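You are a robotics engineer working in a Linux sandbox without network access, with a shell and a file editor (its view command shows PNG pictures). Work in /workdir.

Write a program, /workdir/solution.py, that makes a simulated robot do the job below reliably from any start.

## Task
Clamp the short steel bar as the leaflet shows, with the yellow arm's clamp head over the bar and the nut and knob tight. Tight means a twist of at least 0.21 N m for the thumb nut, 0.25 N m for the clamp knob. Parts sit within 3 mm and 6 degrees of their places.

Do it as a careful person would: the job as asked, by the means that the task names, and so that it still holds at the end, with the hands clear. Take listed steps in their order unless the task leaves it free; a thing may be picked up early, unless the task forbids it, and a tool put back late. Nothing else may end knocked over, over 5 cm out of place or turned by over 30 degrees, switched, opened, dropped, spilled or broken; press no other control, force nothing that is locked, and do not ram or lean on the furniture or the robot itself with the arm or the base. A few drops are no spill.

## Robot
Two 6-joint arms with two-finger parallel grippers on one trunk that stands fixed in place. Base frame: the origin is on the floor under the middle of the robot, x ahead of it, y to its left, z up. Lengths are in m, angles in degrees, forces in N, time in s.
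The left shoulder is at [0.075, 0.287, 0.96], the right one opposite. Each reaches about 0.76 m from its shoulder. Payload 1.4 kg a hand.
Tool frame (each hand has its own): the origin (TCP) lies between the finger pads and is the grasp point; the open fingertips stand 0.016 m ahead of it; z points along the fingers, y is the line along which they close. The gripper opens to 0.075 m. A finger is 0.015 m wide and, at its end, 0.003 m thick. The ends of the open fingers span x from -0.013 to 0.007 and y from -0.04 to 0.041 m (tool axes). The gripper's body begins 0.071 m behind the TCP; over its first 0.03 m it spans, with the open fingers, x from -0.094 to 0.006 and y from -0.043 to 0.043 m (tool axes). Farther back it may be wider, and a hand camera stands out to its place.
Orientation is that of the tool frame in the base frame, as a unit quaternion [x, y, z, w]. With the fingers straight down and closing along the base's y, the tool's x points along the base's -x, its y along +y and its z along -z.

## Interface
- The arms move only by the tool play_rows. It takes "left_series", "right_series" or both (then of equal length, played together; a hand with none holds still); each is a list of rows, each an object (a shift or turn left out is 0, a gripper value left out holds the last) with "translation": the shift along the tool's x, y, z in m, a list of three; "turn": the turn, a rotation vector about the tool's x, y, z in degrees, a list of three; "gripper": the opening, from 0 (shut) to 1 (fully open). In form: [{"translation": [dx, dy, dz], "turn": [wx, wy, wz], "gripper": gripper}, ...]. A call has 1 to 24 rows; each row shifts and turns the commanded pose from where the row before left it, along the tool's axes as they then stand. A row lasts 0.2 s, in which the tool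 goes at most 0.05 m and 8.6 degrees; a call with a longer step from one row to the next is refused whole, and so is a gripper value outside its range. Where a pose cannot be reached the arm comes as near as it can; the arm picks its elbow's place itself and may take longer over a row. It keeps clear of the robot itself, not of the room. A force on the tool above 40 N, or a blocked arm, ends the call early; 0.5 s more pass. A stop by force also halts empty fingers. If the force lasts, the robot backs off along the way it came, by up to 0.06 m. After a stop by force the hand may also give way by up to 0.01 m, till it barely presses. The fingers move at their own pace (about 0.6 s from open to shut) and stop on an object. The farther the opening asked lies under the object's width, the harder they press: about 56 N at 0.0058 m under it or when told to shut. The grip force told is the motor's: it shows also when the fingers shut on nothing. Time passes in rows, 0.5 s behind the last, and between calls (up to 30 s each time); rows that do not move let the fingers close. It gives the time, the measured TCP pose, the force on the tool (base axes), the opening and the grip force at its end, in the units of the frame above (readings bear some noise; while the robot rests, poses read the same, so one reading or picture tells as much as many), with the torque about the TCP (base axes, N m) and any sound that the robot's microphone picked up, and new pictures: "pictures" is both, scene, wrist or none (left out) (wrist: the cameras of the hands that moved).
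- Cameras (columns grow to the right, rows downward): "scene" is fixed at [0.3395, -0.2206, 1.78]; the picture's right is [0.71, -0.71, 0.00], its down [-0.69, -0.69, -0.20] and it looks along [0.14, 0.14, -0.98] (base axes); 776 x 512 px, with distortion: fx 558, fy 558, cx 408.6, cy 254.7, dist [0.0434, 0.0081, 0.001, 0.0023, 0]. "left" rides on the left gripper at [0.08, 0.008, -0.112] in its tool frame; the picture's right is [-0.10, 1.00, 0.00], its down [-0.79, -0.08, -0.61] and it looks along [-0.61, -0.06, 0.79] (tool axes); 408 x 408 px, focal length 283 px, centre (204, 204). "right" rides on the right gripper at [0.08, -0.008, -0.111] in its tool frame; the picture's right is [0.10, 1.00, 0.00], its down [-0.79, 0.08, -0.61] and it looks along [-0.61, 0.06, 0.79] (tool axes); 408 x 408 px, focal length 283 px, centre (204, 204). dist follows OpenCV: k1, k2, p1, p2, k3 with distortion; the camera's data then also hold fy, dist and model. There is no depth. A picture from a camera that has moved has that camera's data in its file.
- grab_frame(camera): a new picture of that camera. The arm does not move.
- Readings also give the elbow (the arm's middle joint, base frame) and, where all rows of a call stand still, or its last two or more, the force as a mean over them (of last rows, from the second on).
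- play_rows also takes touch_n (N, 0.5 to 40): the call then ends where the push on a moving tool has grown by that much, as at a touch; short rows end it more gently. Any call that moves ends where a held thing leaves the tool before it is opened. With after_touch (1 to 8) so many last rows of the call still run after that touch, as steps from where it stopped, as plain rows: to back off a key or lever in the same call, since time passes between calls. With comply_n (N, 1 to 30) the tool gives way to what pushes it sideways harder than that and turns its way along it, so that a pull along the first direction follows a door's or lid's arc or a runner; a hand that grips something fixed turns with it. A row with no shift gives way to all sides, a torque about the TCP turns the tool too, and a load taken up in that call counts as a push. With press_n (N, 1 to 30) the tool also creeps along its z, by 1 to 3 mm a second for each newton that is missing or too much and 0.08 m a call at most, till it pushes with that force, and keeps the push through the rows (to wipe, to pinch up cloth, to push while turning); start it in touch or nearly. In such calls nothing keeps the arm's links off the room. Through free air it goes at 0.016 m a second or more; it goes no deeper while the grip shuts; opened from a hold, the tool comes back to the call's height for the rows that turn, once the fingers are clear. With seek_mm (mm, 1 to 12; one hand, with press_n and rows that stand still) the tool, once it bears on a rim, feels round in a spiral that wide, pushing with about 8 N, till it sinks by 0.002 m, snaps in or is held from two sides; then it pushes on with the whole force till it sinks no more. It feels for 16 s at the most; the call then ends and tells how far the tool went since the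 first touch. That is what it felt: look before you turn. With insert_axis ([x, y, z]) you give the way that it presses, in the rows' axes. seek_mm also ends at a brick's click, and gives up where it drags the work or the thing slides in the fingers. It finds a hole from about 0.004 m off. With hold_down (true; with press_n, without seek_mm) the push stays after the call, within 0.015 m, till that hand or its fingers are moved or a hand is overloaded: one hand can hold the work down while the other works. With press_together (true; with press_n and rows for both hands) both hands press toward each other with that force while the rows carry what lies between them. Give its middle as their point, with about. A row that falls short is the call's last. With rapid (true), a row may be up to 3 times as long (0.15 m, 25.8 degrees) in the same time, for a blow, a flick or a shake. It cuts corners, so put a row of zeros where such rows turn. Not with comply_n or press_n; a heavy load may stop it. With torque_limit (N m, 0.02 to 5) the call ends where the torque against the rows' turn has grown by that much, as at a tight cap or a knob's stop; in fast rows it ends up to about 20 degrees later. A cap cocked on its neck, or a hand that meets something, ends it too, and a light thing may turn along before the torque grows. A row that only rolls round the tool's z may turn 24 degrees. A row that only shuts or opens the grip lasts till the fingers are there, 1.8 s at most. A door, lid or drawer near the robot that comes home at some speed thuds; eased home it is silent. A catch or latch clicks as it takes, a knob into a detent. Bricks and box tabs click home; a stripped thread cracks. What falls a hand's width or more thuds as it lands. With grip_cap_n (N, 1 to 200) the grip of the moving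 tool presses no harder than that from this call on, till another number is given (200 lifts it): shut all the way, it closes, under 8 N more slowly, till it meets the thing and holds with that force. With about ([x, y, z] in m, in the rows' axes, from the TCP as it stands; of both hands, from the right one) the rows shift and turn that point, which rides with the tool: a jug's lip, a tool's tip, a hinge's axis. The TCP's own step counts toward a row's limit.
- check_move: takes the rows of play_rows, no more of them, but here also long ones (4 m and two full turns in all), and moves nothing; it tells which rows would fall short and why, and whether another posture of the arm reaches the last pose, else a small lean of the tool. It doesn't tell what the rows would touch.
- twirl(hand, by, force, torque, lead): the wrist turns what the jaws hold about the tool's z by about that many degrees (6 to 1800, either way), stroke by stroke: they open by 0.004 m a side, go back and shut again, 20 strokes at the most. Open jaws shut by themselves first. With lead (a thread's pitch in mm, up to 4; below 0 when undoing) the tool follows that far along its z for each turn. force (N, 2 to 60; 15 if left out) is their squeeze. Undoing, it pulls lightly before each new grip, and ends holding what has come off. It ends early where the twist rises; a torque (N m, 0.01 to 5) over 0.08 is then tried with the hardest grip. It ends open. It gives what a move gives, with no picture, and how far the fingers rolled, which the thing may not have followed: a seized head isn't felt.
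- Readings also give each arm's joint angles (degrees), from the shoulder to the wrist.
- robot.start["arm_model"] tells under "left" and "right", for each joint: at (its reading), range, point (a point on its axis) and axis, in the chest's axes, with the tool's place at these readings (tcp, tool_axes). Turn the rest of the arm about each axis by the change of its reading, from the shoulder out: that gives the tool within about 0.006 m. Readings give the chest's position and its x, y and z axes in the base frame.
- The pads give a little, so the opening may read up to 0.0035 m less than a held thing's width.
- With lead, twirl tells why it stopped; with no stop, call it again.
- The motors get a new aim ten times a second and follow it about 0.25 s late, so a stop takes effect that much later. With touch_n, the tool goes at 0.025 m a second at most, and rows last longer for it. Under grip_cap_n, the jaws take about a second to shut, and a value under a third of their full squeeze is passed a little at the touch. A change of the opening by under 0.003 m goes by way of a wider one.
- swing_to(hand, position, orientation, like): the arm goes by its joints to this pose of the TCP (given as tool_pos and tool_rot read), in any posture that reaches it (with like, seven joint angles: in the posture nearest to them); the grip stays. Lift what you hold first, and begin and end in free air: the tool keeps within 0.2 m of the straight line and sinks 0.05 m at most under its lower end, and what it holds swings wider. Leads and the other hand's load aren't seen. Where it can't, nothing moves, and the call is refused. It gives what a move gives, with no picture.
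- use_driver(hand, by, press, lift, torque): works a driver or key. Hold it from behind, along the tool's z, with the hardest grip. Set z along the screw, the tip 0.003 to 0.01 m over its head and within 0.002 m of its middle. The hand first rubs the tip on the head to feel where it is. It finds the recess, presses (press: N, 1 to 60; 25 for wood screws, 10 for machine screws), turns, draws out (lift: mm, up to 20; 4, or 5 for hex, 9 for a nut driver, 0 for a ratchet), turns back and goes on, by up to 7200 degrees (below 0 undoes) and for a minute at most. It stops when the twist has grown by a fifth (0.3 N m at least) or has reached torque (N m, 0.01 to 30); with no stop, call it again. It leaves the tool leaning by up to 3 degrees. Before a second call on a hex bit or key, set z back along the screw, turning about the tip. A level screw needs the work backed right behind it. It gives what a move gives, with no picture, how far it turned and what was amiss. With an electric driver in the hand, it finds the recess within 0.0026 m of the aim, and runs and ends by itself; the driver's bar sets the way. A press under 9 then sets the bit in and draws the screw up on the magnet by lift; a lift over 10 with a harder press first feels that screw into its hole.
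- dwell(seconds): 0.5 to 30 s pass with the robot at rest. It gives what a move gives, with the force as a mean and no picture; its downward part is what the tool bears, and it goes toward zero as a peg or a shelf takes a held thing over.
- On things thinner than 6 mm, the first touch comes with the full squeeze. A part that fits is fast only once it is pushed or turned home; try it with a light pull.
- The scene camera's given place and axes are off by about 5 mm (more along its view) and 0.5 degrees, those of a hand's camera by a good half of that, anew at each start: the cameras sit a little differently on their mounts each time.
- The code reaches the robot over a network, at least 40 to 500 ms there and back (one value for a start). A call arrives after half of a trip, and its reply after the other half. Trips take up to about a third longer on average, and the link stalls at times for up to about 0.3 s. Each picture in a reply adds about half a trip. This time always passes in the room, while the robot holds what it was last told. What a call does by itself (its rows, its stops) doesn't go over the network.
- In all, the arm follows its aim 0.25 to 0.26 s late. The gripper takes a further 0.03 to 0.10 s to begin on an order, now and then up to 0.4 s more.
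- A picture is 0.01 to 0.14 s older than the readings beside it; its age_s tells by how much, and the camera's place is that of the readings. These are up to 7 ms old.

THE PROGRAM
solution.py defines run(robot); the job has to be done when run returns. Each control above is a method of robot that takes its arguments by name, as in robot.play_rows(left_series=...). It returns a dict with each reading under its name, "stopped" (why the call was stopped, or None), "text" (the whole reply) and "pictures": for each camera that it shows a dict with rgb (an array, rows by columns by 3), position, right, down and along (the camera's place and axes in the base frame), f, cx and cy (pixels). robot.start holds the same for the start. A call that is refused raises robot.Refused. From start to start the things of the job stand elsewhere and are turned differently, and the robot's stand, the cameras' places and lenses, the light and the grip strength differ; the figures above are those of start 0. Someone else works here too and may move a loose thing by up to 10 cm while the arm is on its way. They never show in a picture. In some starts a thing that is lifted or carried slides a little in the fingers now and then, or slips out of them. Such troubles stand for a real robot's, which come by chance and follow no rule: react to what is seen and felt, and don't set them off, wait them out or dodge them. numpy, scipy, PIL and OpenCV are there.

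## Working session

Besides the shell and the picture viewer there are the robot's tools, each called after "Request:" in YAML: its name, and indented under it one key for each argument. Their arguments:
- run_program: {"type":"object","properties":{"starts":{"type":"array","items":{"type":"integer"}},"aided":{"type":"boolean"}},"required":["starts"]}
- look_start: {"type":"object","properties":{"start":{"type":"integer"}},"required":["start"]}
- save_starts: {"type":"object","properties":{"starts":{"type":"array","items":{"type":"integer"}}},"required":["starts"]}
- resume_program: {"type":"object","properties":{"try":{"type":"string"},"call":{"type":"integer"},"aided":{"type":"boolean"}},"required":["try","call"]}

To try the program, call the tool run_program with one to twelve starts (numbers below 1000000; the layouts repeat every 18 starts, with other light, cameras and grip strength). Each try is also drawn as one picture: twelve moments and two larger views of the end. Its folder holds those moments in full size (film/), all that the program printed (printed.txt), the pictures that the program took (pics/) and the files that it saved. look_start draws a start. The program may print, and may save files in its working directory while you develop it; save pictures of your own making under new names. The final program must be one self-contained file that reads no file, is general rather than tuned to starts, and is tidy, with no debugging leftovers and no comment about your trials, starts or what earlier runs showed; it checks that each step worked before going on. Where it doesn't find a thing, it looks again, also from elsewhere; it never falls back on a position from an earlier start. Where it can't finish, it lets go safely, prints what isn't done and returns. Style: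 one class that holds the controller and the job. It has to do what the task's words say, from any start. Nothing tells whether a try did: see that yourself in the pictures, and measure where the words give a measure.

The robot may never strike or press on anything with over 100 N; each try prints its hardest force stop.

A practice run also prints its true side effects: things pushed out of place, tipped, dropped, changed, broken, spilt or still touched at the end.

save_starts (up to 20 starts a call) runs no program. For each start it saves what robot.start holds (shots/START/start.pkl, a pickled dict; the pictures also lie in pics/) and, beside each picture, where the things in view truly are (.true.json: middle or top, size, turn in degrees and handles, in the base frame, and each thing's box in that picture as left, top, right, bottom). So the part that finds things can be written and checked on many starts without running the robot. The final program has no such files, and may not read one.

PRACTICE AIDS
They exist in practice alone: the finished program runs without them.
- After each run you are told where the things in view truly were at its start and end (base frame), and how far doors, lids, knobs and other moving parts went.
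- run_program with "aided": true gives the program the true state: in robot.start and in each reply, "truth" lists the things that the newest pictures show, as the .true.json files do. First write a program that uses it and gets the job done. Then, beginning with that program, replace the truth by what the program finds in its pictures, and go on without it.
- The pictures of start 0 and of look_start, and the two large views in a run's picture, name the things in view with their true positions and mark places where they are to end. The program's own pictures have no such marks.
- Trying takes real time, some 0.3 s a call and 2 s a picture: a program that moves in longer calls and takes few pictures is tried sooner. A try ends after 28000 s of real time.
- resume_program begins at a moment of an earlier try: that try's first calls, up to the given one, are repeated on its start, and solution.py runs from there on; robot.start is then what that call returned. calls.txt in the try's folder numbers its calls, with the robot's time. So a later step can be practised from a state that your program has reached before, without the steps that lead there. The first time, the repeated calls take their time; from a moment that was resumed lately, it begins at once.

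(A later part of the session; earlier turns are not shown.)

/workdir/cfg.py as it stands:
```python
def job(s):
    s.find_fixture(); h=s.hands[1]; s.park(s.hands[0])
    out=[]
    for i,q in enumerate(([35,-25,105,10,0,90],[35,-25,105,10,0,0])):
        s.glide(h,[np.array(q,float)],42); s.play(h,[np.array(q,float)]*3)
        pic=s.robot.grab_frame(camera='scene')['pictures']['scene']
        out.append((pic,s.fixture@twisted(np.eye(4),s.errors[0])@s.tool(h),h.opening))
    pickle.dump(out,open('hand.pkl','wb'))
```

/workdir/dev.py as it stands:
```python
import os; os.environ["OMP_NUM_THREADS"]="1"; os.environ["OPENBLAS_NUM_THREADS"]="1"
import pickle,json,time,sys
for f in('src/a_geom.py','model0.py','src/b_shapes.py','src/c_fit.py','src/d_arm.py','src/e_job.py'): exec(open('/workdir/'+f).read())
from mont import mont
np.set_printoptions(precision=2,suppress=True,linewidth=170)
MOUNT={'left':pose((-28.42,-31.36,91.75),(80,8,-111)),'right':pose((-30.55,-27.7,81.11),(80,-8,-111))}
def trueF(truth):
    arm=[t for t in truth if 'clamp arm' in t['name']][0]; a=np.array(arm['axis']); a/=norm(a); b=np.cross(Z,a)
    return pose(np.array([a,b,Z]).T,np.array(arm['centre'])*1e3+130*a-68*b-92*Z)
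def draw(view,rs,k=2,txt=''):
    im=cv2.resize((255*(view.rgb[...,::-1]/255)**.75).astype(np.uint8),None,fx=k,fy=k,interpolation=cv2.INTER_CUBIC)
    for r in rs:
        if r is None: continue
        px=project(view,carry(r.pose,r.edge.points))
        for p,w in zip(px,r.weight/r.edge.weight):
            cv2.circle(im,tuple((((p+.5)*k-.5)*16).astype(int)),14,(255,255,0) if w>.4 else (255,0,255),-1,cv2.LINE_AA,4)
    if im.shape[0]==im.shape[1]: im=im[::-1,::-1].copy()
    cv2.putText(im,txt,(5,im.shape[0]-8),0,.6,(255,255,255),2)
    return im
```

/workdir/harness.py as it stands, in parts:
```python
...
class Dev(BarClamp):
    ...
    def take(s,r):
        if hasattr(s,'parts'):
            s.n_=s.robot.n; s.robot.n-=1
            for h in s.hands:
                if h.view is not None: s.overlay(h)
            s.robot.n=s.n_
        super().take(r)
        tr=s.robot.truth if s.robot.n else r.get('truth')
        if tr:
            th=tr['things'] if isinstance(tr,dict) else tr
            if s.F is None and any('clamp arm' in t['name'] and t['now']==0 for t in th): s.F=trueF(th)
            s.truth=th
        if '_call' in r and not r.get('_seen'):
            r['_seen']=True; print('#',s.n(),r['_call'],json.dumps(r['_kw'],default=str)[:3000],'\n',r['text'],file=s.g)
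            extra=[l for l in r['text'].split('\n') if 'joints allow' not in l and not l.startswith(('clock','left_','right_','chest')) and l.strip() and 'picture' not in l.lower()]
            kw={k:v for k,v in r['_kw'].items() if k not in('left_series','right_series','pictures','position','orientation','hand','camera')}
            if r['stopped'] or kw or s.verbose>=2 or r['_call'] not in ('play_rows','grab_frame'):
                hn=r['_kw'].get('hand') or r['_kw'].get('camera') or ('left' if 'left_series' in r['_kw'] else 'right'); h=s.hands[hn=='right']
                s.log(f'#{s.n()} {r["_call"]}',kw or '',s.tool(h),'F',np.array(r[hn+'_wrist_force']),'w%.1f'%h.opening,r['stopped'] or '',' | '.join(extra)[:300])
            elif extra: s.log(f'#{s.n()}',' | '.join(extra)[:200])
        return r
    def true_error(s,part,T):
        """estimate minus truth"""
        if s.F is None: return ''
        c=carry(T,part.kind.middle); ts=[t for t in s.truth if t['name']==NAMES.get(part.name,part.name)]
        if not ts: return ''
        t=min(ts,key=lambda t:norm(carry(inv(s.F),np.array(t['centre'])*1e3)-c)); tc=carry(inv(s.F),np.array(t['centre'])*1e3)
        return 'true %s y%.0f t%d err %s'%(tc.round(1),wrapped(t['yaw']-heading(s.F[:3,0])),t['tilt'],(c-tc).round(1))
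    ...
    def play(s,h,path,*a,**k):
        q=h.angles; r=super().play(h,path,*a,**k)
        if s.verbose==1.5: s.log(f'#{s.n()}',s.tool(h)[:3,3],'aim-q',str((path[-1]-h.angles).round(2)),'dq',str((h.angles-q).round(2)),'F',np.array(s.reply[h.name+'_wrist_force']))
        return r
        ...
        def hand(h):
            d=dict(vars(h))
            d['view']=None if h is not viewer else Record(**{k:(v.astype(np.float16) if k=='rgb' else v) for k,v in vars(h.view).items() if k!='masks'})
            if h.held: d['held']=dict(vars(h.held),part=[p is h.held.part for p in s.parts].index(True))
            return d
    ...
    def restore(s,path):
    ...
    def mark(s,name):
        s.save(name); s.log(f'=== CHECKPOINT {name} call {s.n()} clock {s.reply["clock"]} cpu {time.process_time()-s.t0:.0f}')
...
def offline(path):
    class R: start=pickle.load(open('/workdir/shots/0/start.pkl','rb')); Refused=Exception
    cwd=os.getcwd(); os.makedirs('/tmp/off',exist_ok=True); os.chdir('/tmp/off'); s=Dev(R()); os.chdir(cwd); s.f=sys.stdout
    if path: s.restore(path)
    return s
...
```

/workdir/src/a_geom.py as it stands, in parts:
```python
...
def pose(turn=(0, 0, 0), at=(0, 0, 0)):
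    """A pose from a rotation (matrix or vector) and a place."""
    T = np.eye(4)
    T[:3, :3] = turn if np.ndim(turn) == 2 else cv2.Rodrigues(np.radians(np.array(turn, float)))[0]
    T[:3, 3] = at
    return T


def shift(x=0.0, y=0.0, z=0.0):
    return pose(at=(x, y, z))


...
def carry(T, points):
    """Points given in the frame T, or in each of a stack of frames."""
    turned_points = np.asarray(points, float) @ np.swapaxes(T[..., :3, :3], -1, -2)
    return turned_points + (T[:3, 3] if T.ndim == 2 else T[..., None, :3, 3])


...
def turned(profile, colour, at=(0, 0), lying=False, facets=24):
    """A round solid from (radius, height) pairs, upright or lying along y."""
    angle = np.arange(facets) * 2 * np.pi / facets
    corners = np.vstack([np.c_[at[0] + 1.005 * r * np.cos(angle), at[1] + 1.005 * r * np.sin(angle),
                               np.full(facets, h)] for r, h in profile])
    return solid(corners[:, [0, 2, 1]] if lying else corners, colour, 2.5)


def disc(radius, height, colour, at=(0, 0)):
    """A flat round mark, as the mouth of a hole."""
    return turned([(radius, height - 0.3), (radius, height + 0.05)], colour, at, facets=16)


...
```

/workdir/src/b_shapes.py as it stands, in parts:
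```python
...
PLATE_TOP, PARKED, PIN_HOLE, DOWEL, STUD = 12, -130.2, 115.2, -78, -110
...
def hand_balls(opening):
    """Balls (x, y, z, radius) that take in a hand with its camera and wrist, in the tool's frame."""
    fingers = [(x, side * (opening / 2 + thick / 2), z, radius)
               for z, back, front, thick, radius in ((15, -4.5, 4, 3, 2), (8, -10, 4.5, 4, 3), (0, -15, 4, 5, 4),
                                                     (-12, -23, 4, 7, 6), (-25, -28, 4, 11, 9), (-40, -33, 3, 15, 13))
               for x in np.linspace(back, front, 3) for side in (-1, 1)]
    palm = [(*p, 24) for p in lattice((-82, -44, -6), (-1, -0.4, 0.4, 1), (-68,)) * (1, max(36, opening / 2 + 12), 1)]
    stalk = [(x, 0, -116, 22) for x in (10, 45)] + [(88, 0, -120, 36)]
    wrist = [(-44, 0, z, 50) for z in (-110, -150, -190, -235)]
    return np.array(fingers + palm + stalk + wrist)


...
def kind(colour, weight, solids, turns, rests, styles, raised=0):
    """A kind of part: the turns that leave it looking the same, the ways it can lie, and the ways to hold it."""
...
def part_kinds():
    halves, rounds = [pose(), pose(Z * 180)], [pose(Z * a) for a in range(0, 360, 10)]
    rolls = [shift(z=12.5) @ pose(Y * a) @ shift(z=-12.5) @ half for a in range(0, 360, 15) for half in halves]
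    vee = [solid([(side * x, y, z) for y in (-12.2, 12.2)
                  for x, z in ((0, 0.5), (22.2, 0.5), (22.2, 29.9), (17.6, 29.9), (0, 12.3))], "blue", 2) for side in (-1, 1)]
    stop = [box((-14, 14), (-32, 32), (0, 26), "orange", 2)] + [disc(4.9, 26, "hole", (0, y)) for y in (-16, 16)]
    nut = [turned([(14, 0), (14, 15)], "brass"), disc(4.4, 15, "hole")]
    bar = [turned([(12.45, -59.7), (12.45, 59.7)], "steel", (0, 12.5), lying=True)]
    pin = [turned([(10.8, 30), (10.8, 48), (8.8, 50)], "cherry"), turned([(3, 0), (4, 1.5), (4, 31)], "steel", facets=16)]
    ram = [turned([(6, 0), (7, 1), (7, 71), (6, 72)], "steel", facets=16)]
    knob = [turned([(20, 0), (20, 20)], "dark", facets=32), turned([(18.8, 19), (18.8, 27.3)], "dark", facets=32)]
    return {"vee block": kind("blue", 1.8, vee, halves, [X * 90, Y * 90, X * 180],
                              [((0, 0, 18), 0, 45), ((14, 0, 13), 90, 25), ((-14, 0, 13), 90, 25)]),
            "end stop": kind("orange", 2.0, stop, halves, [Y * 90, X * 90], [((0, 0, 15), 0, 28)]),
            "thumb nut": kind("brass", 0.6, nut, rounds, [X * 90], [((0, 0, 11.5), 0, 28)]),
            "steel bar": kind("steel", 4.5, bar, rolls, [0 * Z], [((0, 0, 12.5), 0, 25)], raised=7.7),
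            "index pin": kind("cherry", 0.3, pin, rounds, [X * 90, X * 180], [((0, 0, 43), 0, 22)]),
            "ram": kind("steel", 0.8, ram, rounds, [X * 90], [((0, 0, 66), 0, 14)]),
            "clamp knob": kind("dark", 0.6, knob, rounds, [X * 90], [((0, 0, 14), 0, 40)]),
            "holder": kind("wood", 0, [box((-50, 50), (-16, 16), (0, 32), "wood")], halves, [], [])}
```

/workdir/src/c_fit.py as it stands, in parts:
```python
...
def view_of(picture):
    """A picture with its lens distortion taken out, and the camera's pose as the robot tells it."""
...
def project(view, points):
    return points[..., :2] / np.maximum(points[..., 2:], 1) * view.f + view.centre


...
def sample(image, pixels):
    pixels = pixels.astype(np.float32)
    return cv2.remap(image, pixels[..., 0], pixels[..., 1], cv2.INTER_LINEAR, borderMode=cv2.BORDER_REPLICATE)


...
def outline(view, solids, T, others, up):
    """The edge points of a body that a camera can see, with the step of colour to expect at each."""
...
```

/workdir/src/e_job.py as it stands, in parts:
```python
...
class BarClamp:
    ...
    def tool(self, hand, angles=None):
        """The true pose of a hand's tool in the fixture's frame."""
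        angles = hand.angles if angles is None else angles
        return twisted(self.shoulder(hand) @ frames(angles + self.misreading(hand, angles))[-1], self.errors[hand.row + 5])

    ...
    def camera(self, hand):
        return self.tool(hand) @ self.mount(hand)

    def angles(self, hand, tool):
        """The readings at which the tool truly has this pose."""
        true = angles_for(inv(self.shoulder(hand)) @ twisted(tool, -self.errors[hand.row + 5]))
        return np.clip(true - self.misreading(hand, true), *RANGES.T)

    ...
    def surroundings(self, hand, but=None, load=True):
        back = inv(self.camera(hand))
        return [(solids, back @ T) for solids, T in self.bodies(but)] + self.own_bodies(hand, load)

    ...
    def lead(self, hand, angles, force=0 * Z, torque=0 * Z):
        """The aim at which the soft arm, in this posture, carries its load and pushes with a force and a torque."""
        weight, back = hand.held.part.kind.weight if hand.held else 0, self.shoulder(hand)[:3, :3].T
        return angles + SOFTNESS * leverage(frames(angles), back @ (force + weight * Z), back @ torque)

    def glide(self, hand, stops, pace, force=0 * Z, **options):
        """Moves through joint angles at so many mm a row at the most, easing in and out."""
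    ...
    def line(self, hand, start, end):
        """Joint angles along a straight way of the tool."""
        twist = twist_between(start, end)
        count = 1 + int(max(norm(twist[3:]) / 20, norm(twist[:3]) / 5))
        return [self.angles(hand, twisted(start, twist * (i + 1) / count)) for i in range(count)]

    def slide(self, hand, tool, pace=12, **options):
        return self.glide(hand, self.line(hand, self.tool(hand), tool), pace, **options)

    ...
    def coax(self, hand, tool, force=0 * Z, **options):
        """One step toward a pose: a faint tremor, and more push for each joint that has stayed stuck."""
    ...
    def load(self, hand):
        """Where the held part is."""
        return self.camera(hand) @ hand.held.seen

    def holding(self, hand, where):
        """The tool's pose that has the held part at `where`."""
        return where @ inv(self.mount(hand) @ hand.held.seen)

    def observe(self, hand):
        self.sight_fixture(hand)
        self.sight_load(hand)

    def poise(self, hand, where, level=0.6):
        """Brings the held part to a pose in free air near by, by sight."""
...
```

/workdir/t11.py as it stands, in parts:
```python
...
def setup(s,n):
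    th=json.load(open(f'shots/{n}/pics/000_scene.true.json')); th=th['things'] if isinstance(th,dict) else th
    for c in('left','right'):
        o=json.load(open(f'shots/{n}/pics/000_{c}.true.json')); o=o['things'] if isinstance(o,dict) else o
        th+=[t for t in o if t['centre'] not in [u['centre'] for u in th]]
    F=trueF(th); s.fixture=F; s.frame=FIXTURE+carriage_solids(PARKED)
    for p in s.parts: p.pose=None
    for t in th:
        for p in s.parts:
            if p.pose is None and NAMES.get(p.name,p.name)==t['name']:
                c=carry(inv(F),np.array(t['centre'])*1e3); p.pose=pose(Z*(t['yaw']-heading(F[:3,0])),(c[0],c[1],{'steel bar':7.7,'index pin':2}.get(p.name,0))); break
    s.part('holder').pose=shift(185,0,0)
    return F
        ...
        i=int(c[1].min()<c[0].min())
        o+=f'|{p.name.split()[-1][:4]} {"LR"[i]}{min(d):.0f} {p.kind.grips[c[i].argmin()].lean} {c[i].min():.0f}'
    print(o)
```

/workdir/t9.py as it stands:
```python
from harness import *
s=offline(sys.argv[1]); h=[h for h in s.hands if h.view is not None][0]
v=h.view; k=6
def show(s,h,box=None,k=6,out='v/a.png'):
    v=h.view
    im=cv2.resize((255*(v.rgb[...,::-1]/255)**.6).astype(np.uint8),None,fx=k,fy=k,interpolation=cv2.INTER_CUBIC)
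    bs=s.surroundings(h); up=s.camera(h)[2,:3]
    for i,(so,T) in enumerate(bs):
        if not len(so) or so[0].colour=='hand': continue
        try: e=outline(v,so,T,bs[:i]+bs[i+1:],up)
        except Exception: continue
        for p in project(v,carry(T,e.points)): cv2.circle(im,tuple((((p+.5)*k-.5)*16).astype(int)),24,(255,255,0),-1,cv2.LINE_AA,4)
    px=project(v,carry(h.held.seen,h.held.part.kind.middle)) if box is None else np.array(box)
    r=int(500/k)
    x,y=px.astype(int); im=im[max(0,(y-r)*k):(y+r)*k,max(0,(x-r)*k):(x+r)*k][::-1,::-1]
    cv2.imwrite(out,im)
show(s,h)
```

```bash
cd /workdir && cat > t12.py <<'EOF'
from harness import *
ims=[]
for i,(pic,T,w) in enumerate(pickle.load(open('runs/026_start0/hand.pkl','rb'))):
    v=view_of(pic); k=3
    a,z=np.meshgrid(np.arange(-130,150,1/k),np.arange(40,-260,-1/k))
    P=np.stack([a,0*a,z],-1) if i==0 else np.stack([0*a,a,z],-1)
    px=project(v,carry(inv(v.told)@T,P.reshape(-1,3))).reshape(*a.shape,2)
    im=(255*(sample(v.rgb,px)[...,::-1]/255)**.55).astype(np.uint8).copy()
    for x in range(-120,150,20): cv2.line(im,((x+130)*k,0),((x+130)*k,8),(0,255,255)); cv2.putText(im,str(x),((x+130)*k-12,22),0,.4,(0,255,255))
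    for y in range(20,-260,-20):
        cv2.putText(im,str(y),(2,(40-y)*k+4),0,.4,(0,255,255))
        for x in range(-120,150,20): cv2.circle(im,((x+130)*k,(40-y)*k),1,(0,255,255),-1)
    for b in hand_balls(w): cv2.circle(im,(int((b[i]+130)*k),int((40-b[2])*k)),int(b[3]*k),(255,255,0),1)
    ims.append(im)
cv2.imwrite('v/a.png',np.hstack(ims))
EOF
python3 t12.py
```

```text
(no output)
```

View /workdir/v/a.png

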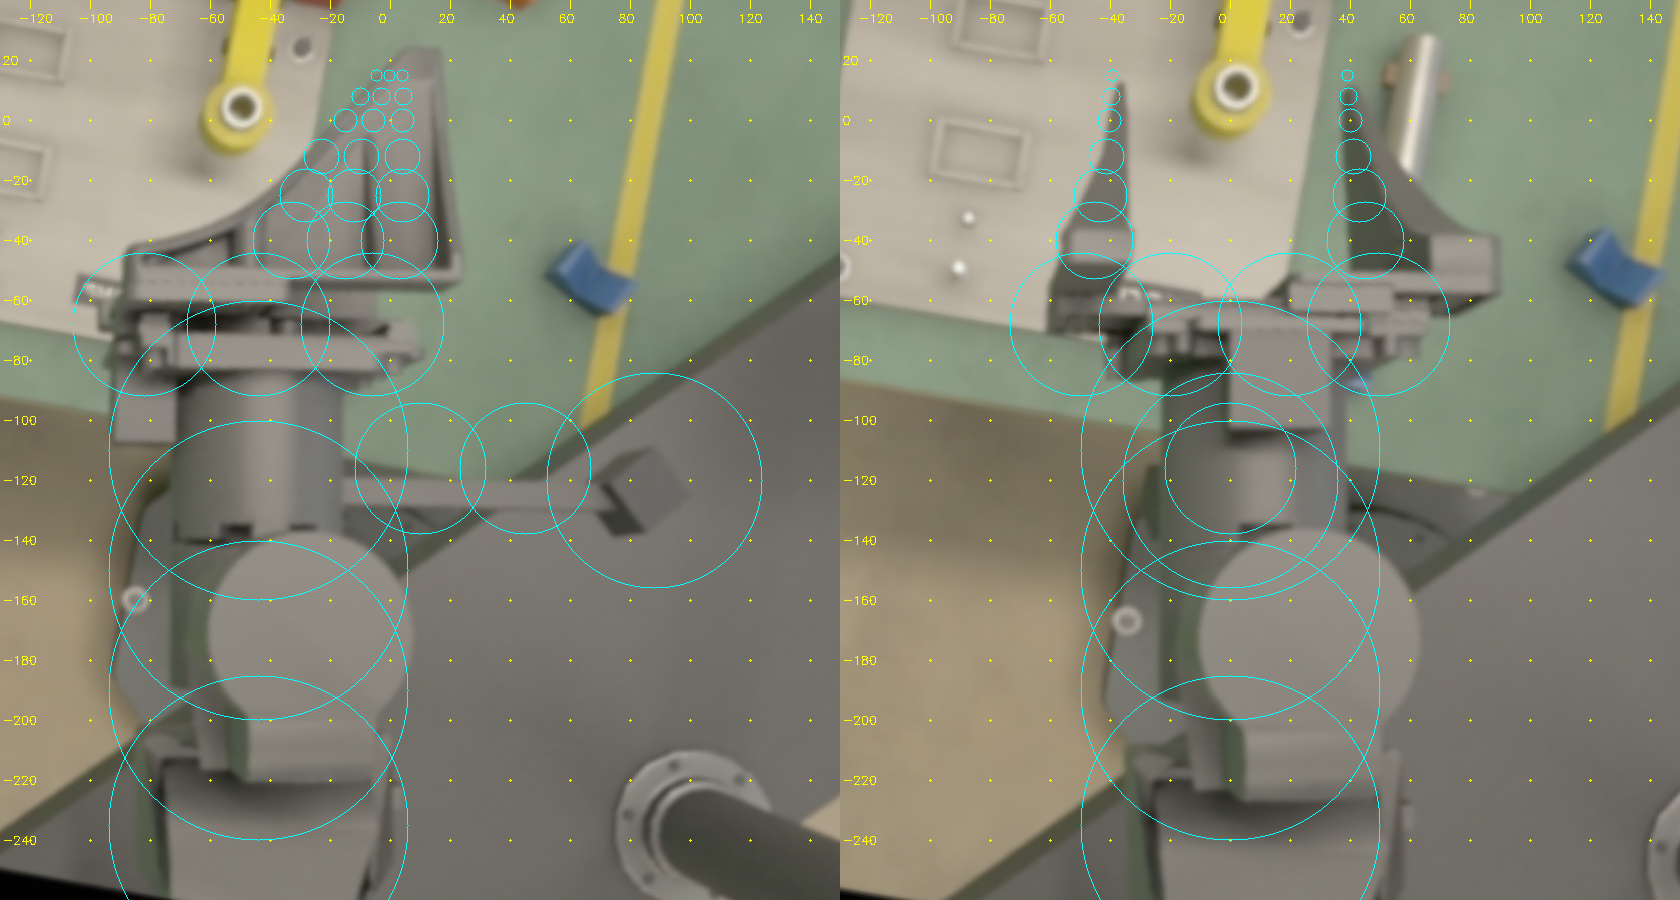

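```bash
cd /workdir && cat lay.py | head -30; python3 lay.py | cut -c1-220
```

```text
import json,pickle,numpy as np,sys
for s in range(18):
    d=pickle.load(open(f'shots/{s}/start.pkl','rb'))
    th={}
    for c in ['scene','left','right']:
        for t in json.load(open(f'shots/{s}/pics/000_{c}.true.json'))['things']:
            th[(t['name'],tuple(t['centre']))]=t
    p=d['pictures']['scene']
    print(s,'cam',p['position'],p['f'],p['rgb'].shape,'L',d['left_tool_pos'],'R',d['right_tool_pos'],d['pictures']['left']['f'],d['pictures']['left']['rgb'].shape)
    arm=[t for t in th.values() if 'arm' in t['name']]
    if not arm: print('noarm',[k for k in th]); continue
    arm=arm[0]; a=np.array(arm['axis'][:2]); a/=np.linalg.norm(a); b=np.array([-a[1],a[0]]); ang=np.degrees(np.arctan2(a[1],a[0]))
    o=np.array(arm['centre'][:2])
    print('   arm',arm['centre'],'ang %.0f'%ang,arm['shut_open'],arm['now'],' | '.join('%s %.0f,%.0f y%.0f'%(t['name'].split()[-1],1e3*(np.array(t['centre'][:2])-o)@a,1e3*(np.array(t['centre'][:2])-o)@b,t['yaw']-ang) for t in sorted(th.values(),key=lambda t:t['name']) if t is not arm and 'yaw' in t))
0 cam [ 0.3395 -0.2206  1.78  ] 558.0 (512, 776, 3) L [0.2575, 0.0886, 1.0024] R [0.2867, -0.169, 1.0022] 282.9 (408, 408, 3)
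   arm [0.483, 0.073, 0.832] ang -45 [0.0, 0.164] 0.0 knob 427,-163 y-32 | stop -153,78 y-70 | pin 285,-69 y0 | bar -115,-58 y0 | ram 345,-68 y0 | nut 320,-171 y35 | block -103,-182 y93 | block -246,-110 y28
1 cam [0.013  0.0314 1.4848] 357.3 (512, 776, 3) L [0.3188, 0.2295, 1.0008] R [0.2879, -0.4296, 0.9992] 282.9 (408, 408, 3)
   arm [0.483, 0.143, 0.832] ang -45 [0.0, 0.164] 0.0 knob 262,44 y-16 | stop -265,-127 y131 | pin 284,-68 y0 | leaflet -36,213 y-4 | bar -115,-58 y0 | ram 344,-67 y0 | pinion -515,-28 y0 | nut 252,-180 y-92 | block -248
2 cam [-0.3335  0.0083  1.4143] 706.3 (512, 776, 3) L [0.2918, 0.1603, 1.0016] R [0.2744, -0.4473, 1.0005] 282.9 (408, 408, 3)
   arm [0.447, 0.108, 0.832] ang -45 [0.0, 0.164] 0.0 knob 274,-156 y202 | stop -134,71 y115 | pin 285,-67 y0 | bar -114,-57 y0 | ram 345,-68 y0 | nut 436,-1 y69 | block -231,-14 y20 | block -166,-183 y-13
3 cam [ 0.069  -0.1017  2.1215] 706.3 (512, 776, 3) L [0.3113, 0.3347, 1.0018] R [0.3965, -0.302, 0.8848] 282.9 (408, 408, 3)
   arm [0.483, 0.285, 0.832] ang -45 [0.0, 0.164] 0.0 flange -525,-118 y0 | knob 273,8 y-122 | stop -193,42 y74 | pin 285,-69 y0 | leaflet -64,223 y-8 | bar -115,-58 y0 | ram 345,-68 y0 | pinion -515,-28 y0 | nut 289,-15
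4 cam [ 0.4559 -0.6065  1.6904] 592.4 (512, 776, 3) L [0.2568, 0.0916, 1.002] R [0.2587, -0.4641, 1.0005] 282.9 (408, 408, 3)
   arm [0.447, 0.108, 0.832] ang -45 [0.0, 0.164] 0.0 knob 255,55 y-28 | stop -265,21 y213 | pin 285,-67 y0 | leaflet -76,194 y-3 | bar -114,-57 y0 | ram 346,-67 y0 | nut 384,-141 y-18 | block -121,-200 y48 | block -189,
5 cam [ 0.4007 -0.2243  1.7748] 488.6 (512, 776, 3) L [0.3071, 0.1365, 1.0024] R [0.2996, -0.1464, 1.0022] 282.9 (408, 408, 3)
   arm [0.447, 0.108, 0.832] ang -45 [0.0, 0.164] 0.0 knob 282,-199 y201 | stop -235,-125 y-16 | pin 285,-67 y0 | leaflet 46,228 y8 | bar -114,-57 y0 | ram 346,-67 y0 | nut 422,-47 y147 | block -169,-37 y71 | block -153,
6 cam [ 0.3515 -0.6582  1.6352] 683.2 (512, 776, 3) L [0.3048, 0.135, 1.0024] R [0.2735, -0.4526, 1.0005] 282.9 (408, 408, 3)
   arm [0.447, 0.108, 0.832] ang -45 [0.0, 0.164] 0.0 knob 432,-91 y104 | stop -234,54 y-5 | pin 285,-67 y0 | leaflet 14,283 y-10 | bar -114,-57 y0 | ram 346,-67 y0 | nut 261,-153 y198 | block -173,-135 y67 | block -151,
7 cam [ 0.3613 -0.3068  1.7596] 704.5 (512, 776, 3) L [0.3021, 0.1455, 1.002] R [0.3027, -0.1409, 1.0026] 282.9 (408, 408, 3)
   arm [0.447, 0.108, 0.832] ang -45 [0.0, 0.164] 0.0 knob 295,-189 y-10 | stop -180,4 y-19 | pin 285,-67 y0 | leaflet -17,218 y-7 | bar -114,-57 y0 | ram 346,-67 y0 | nut 349,2 y127 | block -153,-183 y50 | block -202,-9
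8 cam [ 0.3239 -0.481   2.1165] 706.3 (512, 776, 3) L [0.3049, 0.1347, 1.0021] R [0.2756, -0.4459, 1.0264] 282.9 (408, 408, 3)
   arm [0.483, 0.143, 0.832] ang -45 [0.0, 0.164] 0.0 knob 388,-172 y31 | stop -279,-12 y111 | pin 284,-68 y0 | bar -115,-58 y0 | ram 344,-67 y0 | nut 255,-233 y176 | block -128,-180 y-1 | block -115,121 y172
9 cam [0.1424 0.353  1.6914] 621.8 (512, 776, 3) L [0.3053, 0.3008, 1.0] R [0.1716, -0.5337, 1.0003] 282.9 (408, 408, 3)
noarm [('vee block', (0.515, -0.027, 0.755)), ('vee block', (0.383, -0.079, 0.755)), ('end stop', (0.46, 0.108, 0.753)), ('short steel bar', (0.485, -0.076, 0.76)), ('index pin', (0.475, -0.475, 0.767)), ('small ram', (0
10 cam [0.0076 0.3254 1.633 ] 689.8 (512, 776, 3) L [0.3048, 0.3028, 0.9989] R [0.1574, -0.5425, 0.9992] 282.9 (408, 408, 3)
noarm [('vee block', (0.325, -0.085, 0.755)), ('vee block', (0.44, 0.009, 0.755)), ('end stop', (0.357, 0.009, 0.753)), ('short steel bar', (0.485, -0.076, 0.76)), ('index pin', (0.475, -0.475, 0.767)), ('small ram', (0.
11 cam [ 0.1015 -0.2918  2.0936] 706.3 (512, 776, 3) L [0.2953, 0.1478, 1.0016] R [0.3011, -0.1413, 1.0025] 282.9 (408, 408, 3)
   arm [0.447, 0.108, 0.832] ang -45 [0.0, 0.164] 0.0 knob 407,-25 y92 | stop -231,-126 y21 | pin 285,-67 y0 | leaflet 3,263 y-5 | bar -114,-57 y0 | ram 346,-67 y0 | nut 261,-136 y-45 | block -111,-176 y-70 | block -191,
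12 cam [-1.0671 -0.0346  1.7235] 706.3 (512, 776, 3) L [0.3036, 0.1423, 1.0025] R [0.2532, -0.471, 1.0223] 282.9 (408, 408, 3)
   arm [0.483, 0.073, 0.832] ang -45 [0.0, 0.164] 0.0 knob 263,-175 y83 | pin 285,-69 y0 | leaflet -47,203 y0 | bar -115,-58 y0 | ram 345,-68 y0 | nut 404,-163 y18 | block -220,16 y31 | block -182,-195 y-78
13 cam [-0.6296 -0.1619  1.5249] 706.3 (512, 776, 3) L [0.2553, 0.0949, 1.0017] R [0.3006, -0.152, 1.0043] 282.9 (408, 408, 3)
   arm [0.447, 0.108, 0.832] ang -45 [0.0, 0.164] 0.0 knob 250,54 y-2 | stop -180,8 y-89 | pin 285,-67 y0 | bar -114,-57 y0 | ram 346,-67 y0 | nut 426,-128 y1 | block -115,-190 y99 | block -206,-170 y69
14 cam [-0.0818  0.4054  1.5951] 706.3 (512, 776, 3) L [0.3055, 0.3003, 1.0009] R [0.2842, -0.4295, 1.0014] 282.9 (408, 408, 3)
   arm [0.493, -0.24, 0.832] ang -90 [0.0, 0.164] 0.0 flange -525,-118 y0 | knob 369,-187 y139 | stop -180,92 y162 | pin 285,-68 y0 | bar -114,-58 y0 | ram 345,-68 y0 | pinion -515,-28 y0 | nut 361,37 y-3 | block -212,-1
15 cam [ 0.461  -0.3429  1.7985] 475.5 (512, 776, 3) L [0.2543, 0.0969, 1.002] R [0.2606, -0.4653, 1.0009] 282.9 (408, 408, 3)
   arm [0.447, 0.108, 0.832] ang -45 [0.0, 0.164] 0.0 knob 293,62 y-129 | stop -161,52 y223 | pin 285,-67 y0 | bar -114,-57 y0 | ram 346,-67 y0 | nut 322,-169 y104 | block -133,-163 y222 | block -283,-88 y128
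16 cam [-0.0034  0.4422  1.6283] 706.3 (512, 776, 3) L [0.3057, 0.2979, 1.0279] R [0.3116, -0.4011, 1.0297] 282.9 (408, 408, 3)
   arm [0.443, -0.29, 0.832] ang -90 [0.0, 0.164] 0.0 flange -525,-118 y0 | knob 348,-186 y235 | stop -224,-119 y224 | pin 285,-68 y0 | bar -114,-58 y0 | ram 345,-68 y0 | pinion -515,-28 y0 | nut 385,42 y26 | block -135,
17 cam [ 0.178  -0.2803  1.8068] 593.2 (512, 776, 3) L [0.3135, 0.2407, 1.0012] R [0.2842, -0.4312, 1.0002] 282.9 (408, 408, 3)
   arm [0.483, 0.143, 0.832] ang -45 [0.0, 0.164] 0.0 knob 322,19 y131 | stop -233,-111 y11 | pin 284,-68 y0 | leaflet 76,201 y-7 | collar -526,62 y0 | bar -115,-58 y0 | ram 344,-67 y0 | nut 295,-209 y182 | block -284,47
```

```bash
cd /workdir && python3 - <<'EOF'
p='src/b_shapes.py'; s=open(p).read()
s=s.replace('''    stalk = [(x, 0, -116, 22) for x in (10, 45)] + [(88, 0, -120, 36)]''','''    stalk = [(x, 0, -120, 13) for x in (15, 40, 62)] + [(87, y, -120, 17) for y in (-7, 7)]''')
open(p,'w').write(s)
p='t11.py'; s=open(p).read()
s=s.replace('''    F=trueF(th); s.fixture''','''    if not any('clamp arm' in t['name'] for t in th): th.append(dict(name='clamp arm',centre=[.543,-.19,.832],axis=[0,-1,0]))
    F=trueF(th); s.fixture''')
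s=s.replace('''        o+=f'|{p.name.split()[-1][:4]} {"LR"[i]}{min(d):.0f}''','''        o+=f'|{p.name.split()[-1][:4]} {"LR"[i]}{min(d):.0f}''')
open(p,'w').write(s)
EOF
python3 t11.py
```

```text
 0 |bloc L359 0 0|bloc L215 -20 1|stop L375 20 6|nut R529 20 1|bar L354 10 1|pin R589 40 2|ram R624 50 2|knob R611 40 2
 1 |bloc L272 -10 1|bloc L249 -10 1|stop L157 -30 5|nut R494 20 1|bar L323 10 1|pin R608 40 2|ram R637 50 2|knob L701 -40 inf
 2 |bloc L217 -10 1|bloc L247 -20 7|stop L345 30 5|nut L701 -40 inf|bar L306 10 1|pin R564 30 1|ram R594 40 1|knob R482 20 1
 3 |bloc L200 -10 1|bloc L236 -10 1|stop L350 0 1|nut R587 40 2|bar L302 10 1|pin L634 50 2|ram R685 60 3|knob L654 -40 inf
 4 |bloc L295 -20 1|bloc L230 -10 1|stop L214 0 2|nut R560 30 1|bar L306 10 1|pin R564 30 1|ram R595 40 1|knob L662 -40 inf
 5 |bloc L260 0 1|bloc L265 -20 19|stop L174 -40 inf|nut R656 50 3|bar L306 10 1|pin R564 30 1|ram R595 40 1|knob R451 10 1
 6 |bloc L236 -10 1|bloc L324 30 1|stop L260 30 2|nut R477 10 1|bar L306 10 1|pin R564 30 1|ram R595 40 1|knob R629 50 2
 7 |bloc L260 -20 1|bloc L211 -20 1|stop L269 10 1|nut L656 -40 inf|bar L306 10 1|pin R564 30 1|ram R595 40 1|knob R467 10 1
 8 |bloc L282 -10 0|bloc L427 30 11|stop L219 -10 1|nut R449 10 1|bar L323 10 1|pin R608 40 2|ram R637 50 2|knob R578 30 1Traceback (most recent call last):
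  File "/workdir/t11.py", line 20, in <module>
    F=setup(s,n); o=f'{n:2d} '
  File "/workdir/t11.py", line 10, in setup
    F=trueF(th); s.fixture=F; s.frame=FIXTURE+carriage_solids(PARKED)
  File "/workdir/dev.py", line 8, in trueF
    arm=[t for t in truth if 'clamp arm' in t['name']][0]; a=np.array(arm['axis']); a/=norm(a); b=np.cross(Z,a)
                                                                                    ^^^^^^^^^^
numpy._core._exceptions._UFuncOutputCastingError: Cannot cast ufunc 'divide' output from dtype('float64') to dtype('int64') with casting rule 'same_kind'
```

```bash
cd /workdir && sed -i 's/axis=\[0,-1,0\]/axis=[0,-1.,0]/' t11.py; D=runs/025_start1 W=170 ./o "plan thumb" 400 | grep -v "fix fit" | head -60; python3 t9.py runs/025_start1/ck/v0186r.pkl
```

```text
runs/025_start1
>plan thumb nut <0.0 -110.0 47.0 y0 t0> @165
<plan move(right lean20 w28 cost1.8 to<0.0 -110.0 47.0 y170 t0> direct) 0.3s
>pick thumb nut move(right lean20 w28 cost1.8 to<0.0 -110.0 47.0 y170 t0> direct) @165
  #166 head pan, tilt: [28.0, 61.4]
 travel @166 right <121.2 -115.0 63.5 y-120 t20> True
   = thumb nut <123.8 -111.6 0.0 y0 t0> sh0.38 cov0.79 sc0.00 true [ 121.7 -111.6    8. ] y-92 t0 err [ 2.   0.  -0.5]
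 #167 head pan, tilt: [28.0, 61.4]
  #168 head pan, tilt: [28.0, 61.4]
  #169 head pan, tilt: [28.0, 61.4]
 settle True @169 [ 0.4 -1.1 -0.3]
   = thumb nut <123.8 -111.3 0.0 y0 t0> sh0.37 cov0.78 sc0.00 true [ 121.7 -111.6    8. ] y-92 t0 err [ 2.   0.3 -0.5]
 #171 head pan, tilt: [28.0, 61.4]
  #172 head pan, tilt: [28.0, 61.4]
 settle True @172 [ 0.4 -0.8  1. ]
   = thumb nut <123.7 -111.2 0.0 y0 t0> sh0.35 cov0.79 sc0.00 true [ 121.7 -111.6    8. ] y-92 t0 err [ 1.9  0.4 -0.5]
 settle True @173 [ 0.2 -1.4  0.5]
 #174 head pan, tilt: [28.0, 61.4]
 #175 head pan, tilt: [28.0, 61.4]
  load <123.0 -114.0 41.3 y150 t0> inhand [-0.1  0.  -0.  -0.  -0.8 -0.5] w25.1 true [ 121.7 -114.4   49. ] y-96 t0 err [ 1.3  0.5 -0.2]
<pick True 3.2s
>bring right <0.0 -110.0 69.0 y170 t0> @175
  #176 head pan, tilt: [28.0, 61.4]
 travel @176 right <-0.9 -114.9 88.0 y-100 t20> True
  load <-1.2 -117.8 67.4 y170 t1> inhand [ 0.1  0.1 -0.  -0.2 -0.9 -0.4] w25.1 true [  -2. -118.   75.] y-76 t1 err [ 0.9  0.2 -0. ]
>poise right <0.0 -110.0 50.0 y170 t0> @176
 #177 head pan, tilt: [28.0, 61.4]
  #178 head pan, tilt: [28.0, 61.4]
  #179 head pan, tilt: [28.0, 61.4]
 settle True @179 [ 0.6 -0.7  0.7]
  load <0.7 -111.5 50.4 y170 t0> inhand [ 0.1  0.2 -0.  -0.2 -0.9 -0.4] w25.1 true [   0.1 -111.6   58. ] y-76 t1 err [ 0.6  0.1 -0. ]
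  #181 head pan, tilt: [28.0, 61.4]
  #182 head pan, tilt: [28.0, 61.4]
  #183 head pan, tilt: [28.0, 61.4]
  #184 head pan, tilt: [28.0, 61.4]
 settle True @184 [0.5 0.2 0.6]
 load <-0.2 -110.1 50.4 y170 t0> inhand [ 0.1  0.2 -0.  -0.1 -0.9 -0.5] w25.1 true [  -0.6 -110.9   58. ] y-76 t1 err [ 0.4  0.8 -0. ]
=== CHECKPOINT over call 185 clock 317.2 cpu 58
#186 head pan, tilt: [28.0, 61.4]
 load <0.9 -106.3 47.2 y170 t1> inhand [-0.   0.3 -0.  -0.2 -1.  -0.3] w25.1 true [   0.1 -105.9   55. ] y-76 t3 err [ 0.8 -0.5 -0.3]
=== CHECKPOINT on call 186 clock 320.1 cpu 59
=== CHECKPOINT end call 186 clock 320.1 cpu 59
```

View /workdir/v/a.png

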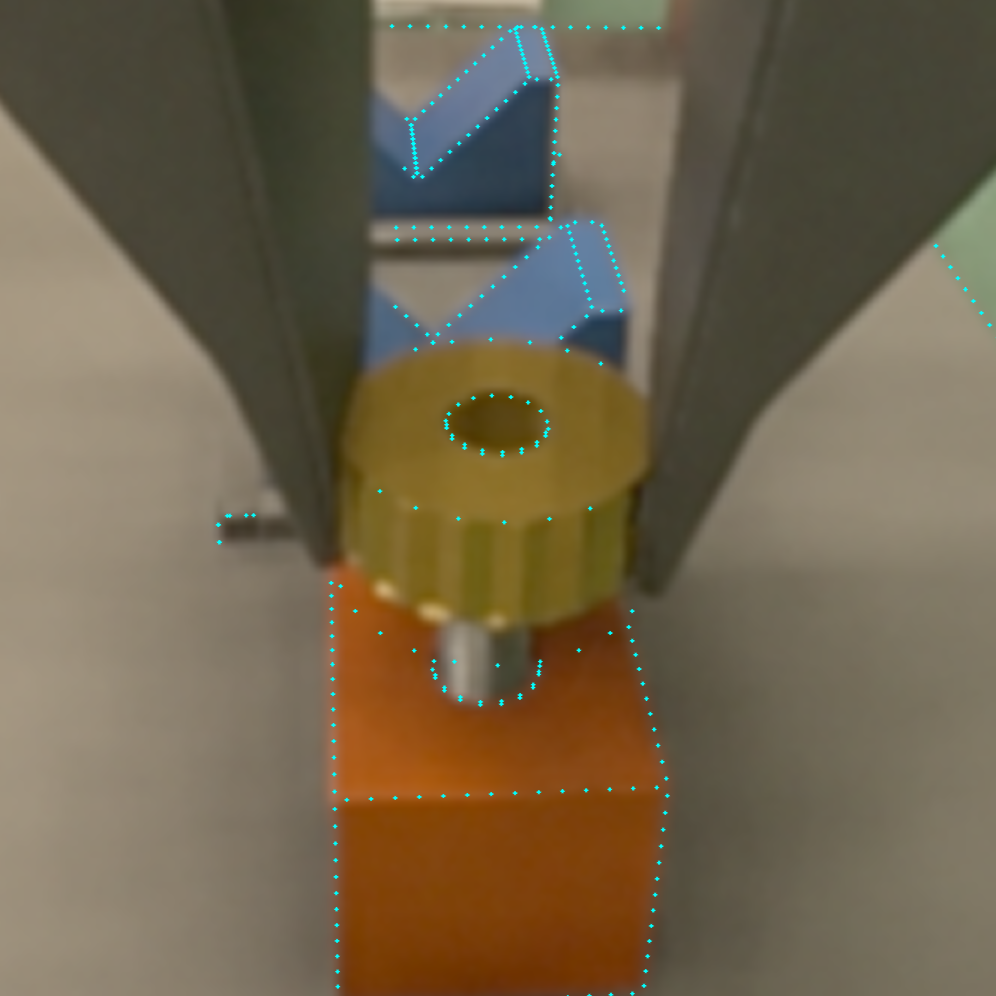

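```bash
cd /workdir && sed -i "s/'joints allow' not in l/'joints allow' not in l and 'head pan' not in l and 'stops so far' not in l/" harness.py && cat > zoom.py <<'EOF'
from harness import *
def zoom(s,h,point,k=6,r=60,dots=True):
    v=h.view
    px=project(v,carry(inv(s.camera(h)),point)); x,y=px.astype(int)
    im=cv2.resize((255*(v.rgb[...,::-1]/255)**.6).astype(np.uint8),None,fx=k,fy=k,interpolation=cv2.INTER_CUBIC)
    bs=s.surroundings(h); up=s.camera(h)[2,:3]
    for i,(so,T) in enumerate(bs*dots):
        if not len(so) or so[0].colour=='hand': continue
        try: e=outline(v,so,T,bs[:i]+bs[i+1:],up)
        except Exception: continue
        for p in project(v,carry(T,e.points)): cv2.circle(im,tuple((((p+.5)*k-.5)*16).astype(int)),24,(255,255,0),-1,cv2.LINE_AA,4)
    im=np.pad(im,((r*k,r*k),(r*k,r*k),(0,0)))
    return im[y*k:(y+2*r)*k,x*k:(x+2*r)*k][::-1,::-1]
if __name__=='__main__':
    # zoom.py part k r ck...
    s=offline(None); ims=[]
    for f in sys.argv[4:]:
        s.restore(f); h=[h for h in s.hands if h.view is not None][0]
        if ',' in sys.argv[1]: pt=np.array(eval(sys.argv[1]),float)
        else:
            p=[p for p in s.parts if sys.argv[1] in p.name][0]; pt=carry(p.pose if p.pose is not None else s.load(h),p.kind.middle)
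        ims.append(zoom(s,h,pt,int(sys.argv[2]),int(sys.argv[3])))
    cv2.imwrite('v/a.png',np.hstack(ims))
EOF
ls runs/025_start1/ck | tail -14; python3 zoom.py nut 6 42 runs/025_start1/ck/v017[25]r.pkl runs/025_start1/ck/v0185r.pkl 2>&1 | tail -3; ls v | head -50
```

```text
v0137r.pkl
v0138r.pkl
v0143r.pkl
v0159r.pkl
v0162r.pkl
v0165r.pkl
v0166r.pkl
v0170r.pkl
v0173r.pkl
v0175r.pkl
v0176r.pkl
v0180r.pkl
v0185r.pkl
v0186r.pkl
004_start24.png
004_start6.png
a.png
b.png
c.png
left.png
right.png
```

```bash
cd /workdir && python3 zoom.py nut 6 42 runs/025_start1/ck/v017[035]r.pkl 2>&1 | tail -3
```

```text
(no output)
```

View /workdir/v/a.png

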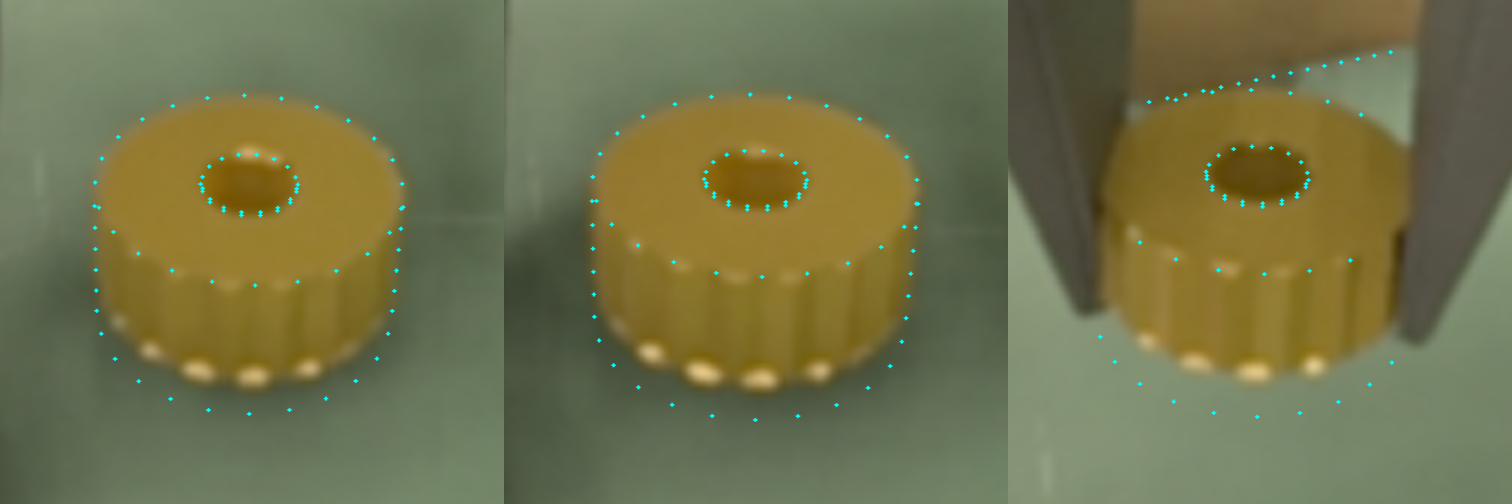

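```bash
cd /workdir && python3 - <<'EOF'
p='src/b_shapes.py'; s=open(p).read()
s=s.replace('''nut = [turned([(14, 0), (14, 15)], "brass"), disc(4.4, 15, "hole")]''','''nut = [turned([(13.7, 4.2), (13.7, 15)], "brass"), turned([(8, 0), (8, 4.5)], "brass"), disc(4.4, 15, "hole")]''')
s=s.replace('''[((0, 0, 11.5), 0, 28)]''','''[((0, 0, 11.5), 0, 27)]''')
open(p,'w').write(s)
EOF
cat > cfg.py <<'EOF'
RESUME="/workdir/runs/025_start1/ck/over.pkl"
def job(s):
    h=s.hands[1]; p=h.held.part; A=shift(0,STUD,47)
    def rep(t): s.log(t,s.load(h) if h.held else s.tool(h),'F',np.array(s.reply['right_wrist_force']),'M',str(np.array(s.reply['right_moment'])),'w%.1f g%.0f'%(h.opening,s.reply['right_grip_force']),s.true_error(p,s.load(h)) if h.held else '')
    s.observe(h)
    G=A@pose(Z*(170+60))
    s.slide(h,s.holding(h,shift(z=5)@G)); s.poise(h,shift(z=2)@G); rep('poised')
    for i in range(6):
        off=(s.load(h)-G)[:3,3]; way=-off*(1,1,0)
        s.coax(h,s.holding(h,shift(z=off[2]-1)@G),0.5*way/max(norm(way),1)-1.5*Z,picture=i==5); rep('down')
    s.observe(h); s.mark('down')
    for k in range(4):
        z=(s.load(h)-G)[2,3]
        s.glide(h,[s.angles(h,s.holding(h,shift(z=z)@G@pose(Z*-(30*k+a)))) for a in (10,20,30)],30,force=-1.5*Z,picture=True); s.observe(h); rep('turn')
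    s.mark('turned')
    for f in((2,0,0),(-2,0,0),(0,2,0),(0,-2,0),(0,0,0)):
        s.play(h,[s.lead(h,h.angles,2*np.array(f)-Z)]*2); rep(f'push{f}')
EOF
```

```text
(no output)
```

Request:
resume_program:
  try: "025_start1"
  call: 185
  aided: true

```text
start 1: the program ran to its end; ended at 347 s after 20 calls; force stops 0; side effects: cl nut is still touched; picture: runs/027_start1/film.png
truly, at the start (base frame, m): vee block middle [0.329, 0.34, 0.755], turned -94.0 degrees; vee block middle [0.256, 0.147, 0.755], turned -67.0 degrees; end stop middle [0.206, 0.241, 0.753], turned 86.0 degrees; short steel bar middle [0.361, 0.183, 0.76], turned -45.0 degrees; index pin middle [0.636, -0.106, 0.767], turned -45.0 degrees; small ram middle [0.679, -0.148, 0.776], turned -45.0 degrees; thumb nut middle [0.534, -0.162, 0.748], turned -137.0 degrees; clamp knob middle [0.699, -0.011, 0.754], turned -61.0 degrees; small clamp arm middle [0.483, 0.143, 0.832], slid to 0.0 (shut 0.0, open 0.164); leaflet middle [0.608, 0.319, 0.873], turned -49.0 degrees; steel pinion middle [0.099, 0.488, 0.748], turned -45.0 degrees
truly, at the end (base frame, m): vee block middle [0.554, 0.03, 0.767], turned -45.0 degrees; vee block middle [0.499, -0.024, 0.769], turned 135.0 degrees; end stop middle [0.46, -0.063, 0.765], turned -45.0 degrees; short steel bar middle [0.361, 0.183, 0.76], turned -45.0 degrees; index pin middle [0.636, -0.106, 0.767], turned -45.0 degrees; small ram middle [0.679, -0.148, 0.776], turned -45.0 degrees; thumb nut middle [0.449, -0.074, 0.793], turned 178.0 degrees; clamp knob middle [0.699, -0.011, 0.754], turned -61.0 degrees; small clamp arm middle [0.483, 0.143, 0.832], slid to 0.0 (shut 0.0, open 0.164); shaft collar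 middle [0.155, 0.559, 0.748], turned -45.0 degrees; leaflet middle [0.608, 0.319, 0.873], turned -49.0 degrees; flat parts box right side middle [-0.015, 0.562, 0.741], turned to 0.0 degrees (shut 90.0, open 0.0)
truly, parts that move: small clamp arm slides from 0 (shut) to 164 (open) mm: 0 at the start, 0 to 0 on the way, 0 at the end; flat parts box right back ear turns from 90 (shut) to 0 (open) degrees: 0 at the start, 0 to 0 on the way, 0 at the end; flat parts box right side turns from 90 (shut) to 0 (open) degrees: 0 at the start, 0 to 0 on the way, 0 at the end; flat parts box right lid wing turns from 90 (shut) to 0 (open) degrees: 0 at the start, 0 to 0 on the way, 0 at the end; flat parts box right front ear turns from 90 (shut) to 0 (open) degrees: -0 at the start, -0 to -0 on the way, -0 at the end
```

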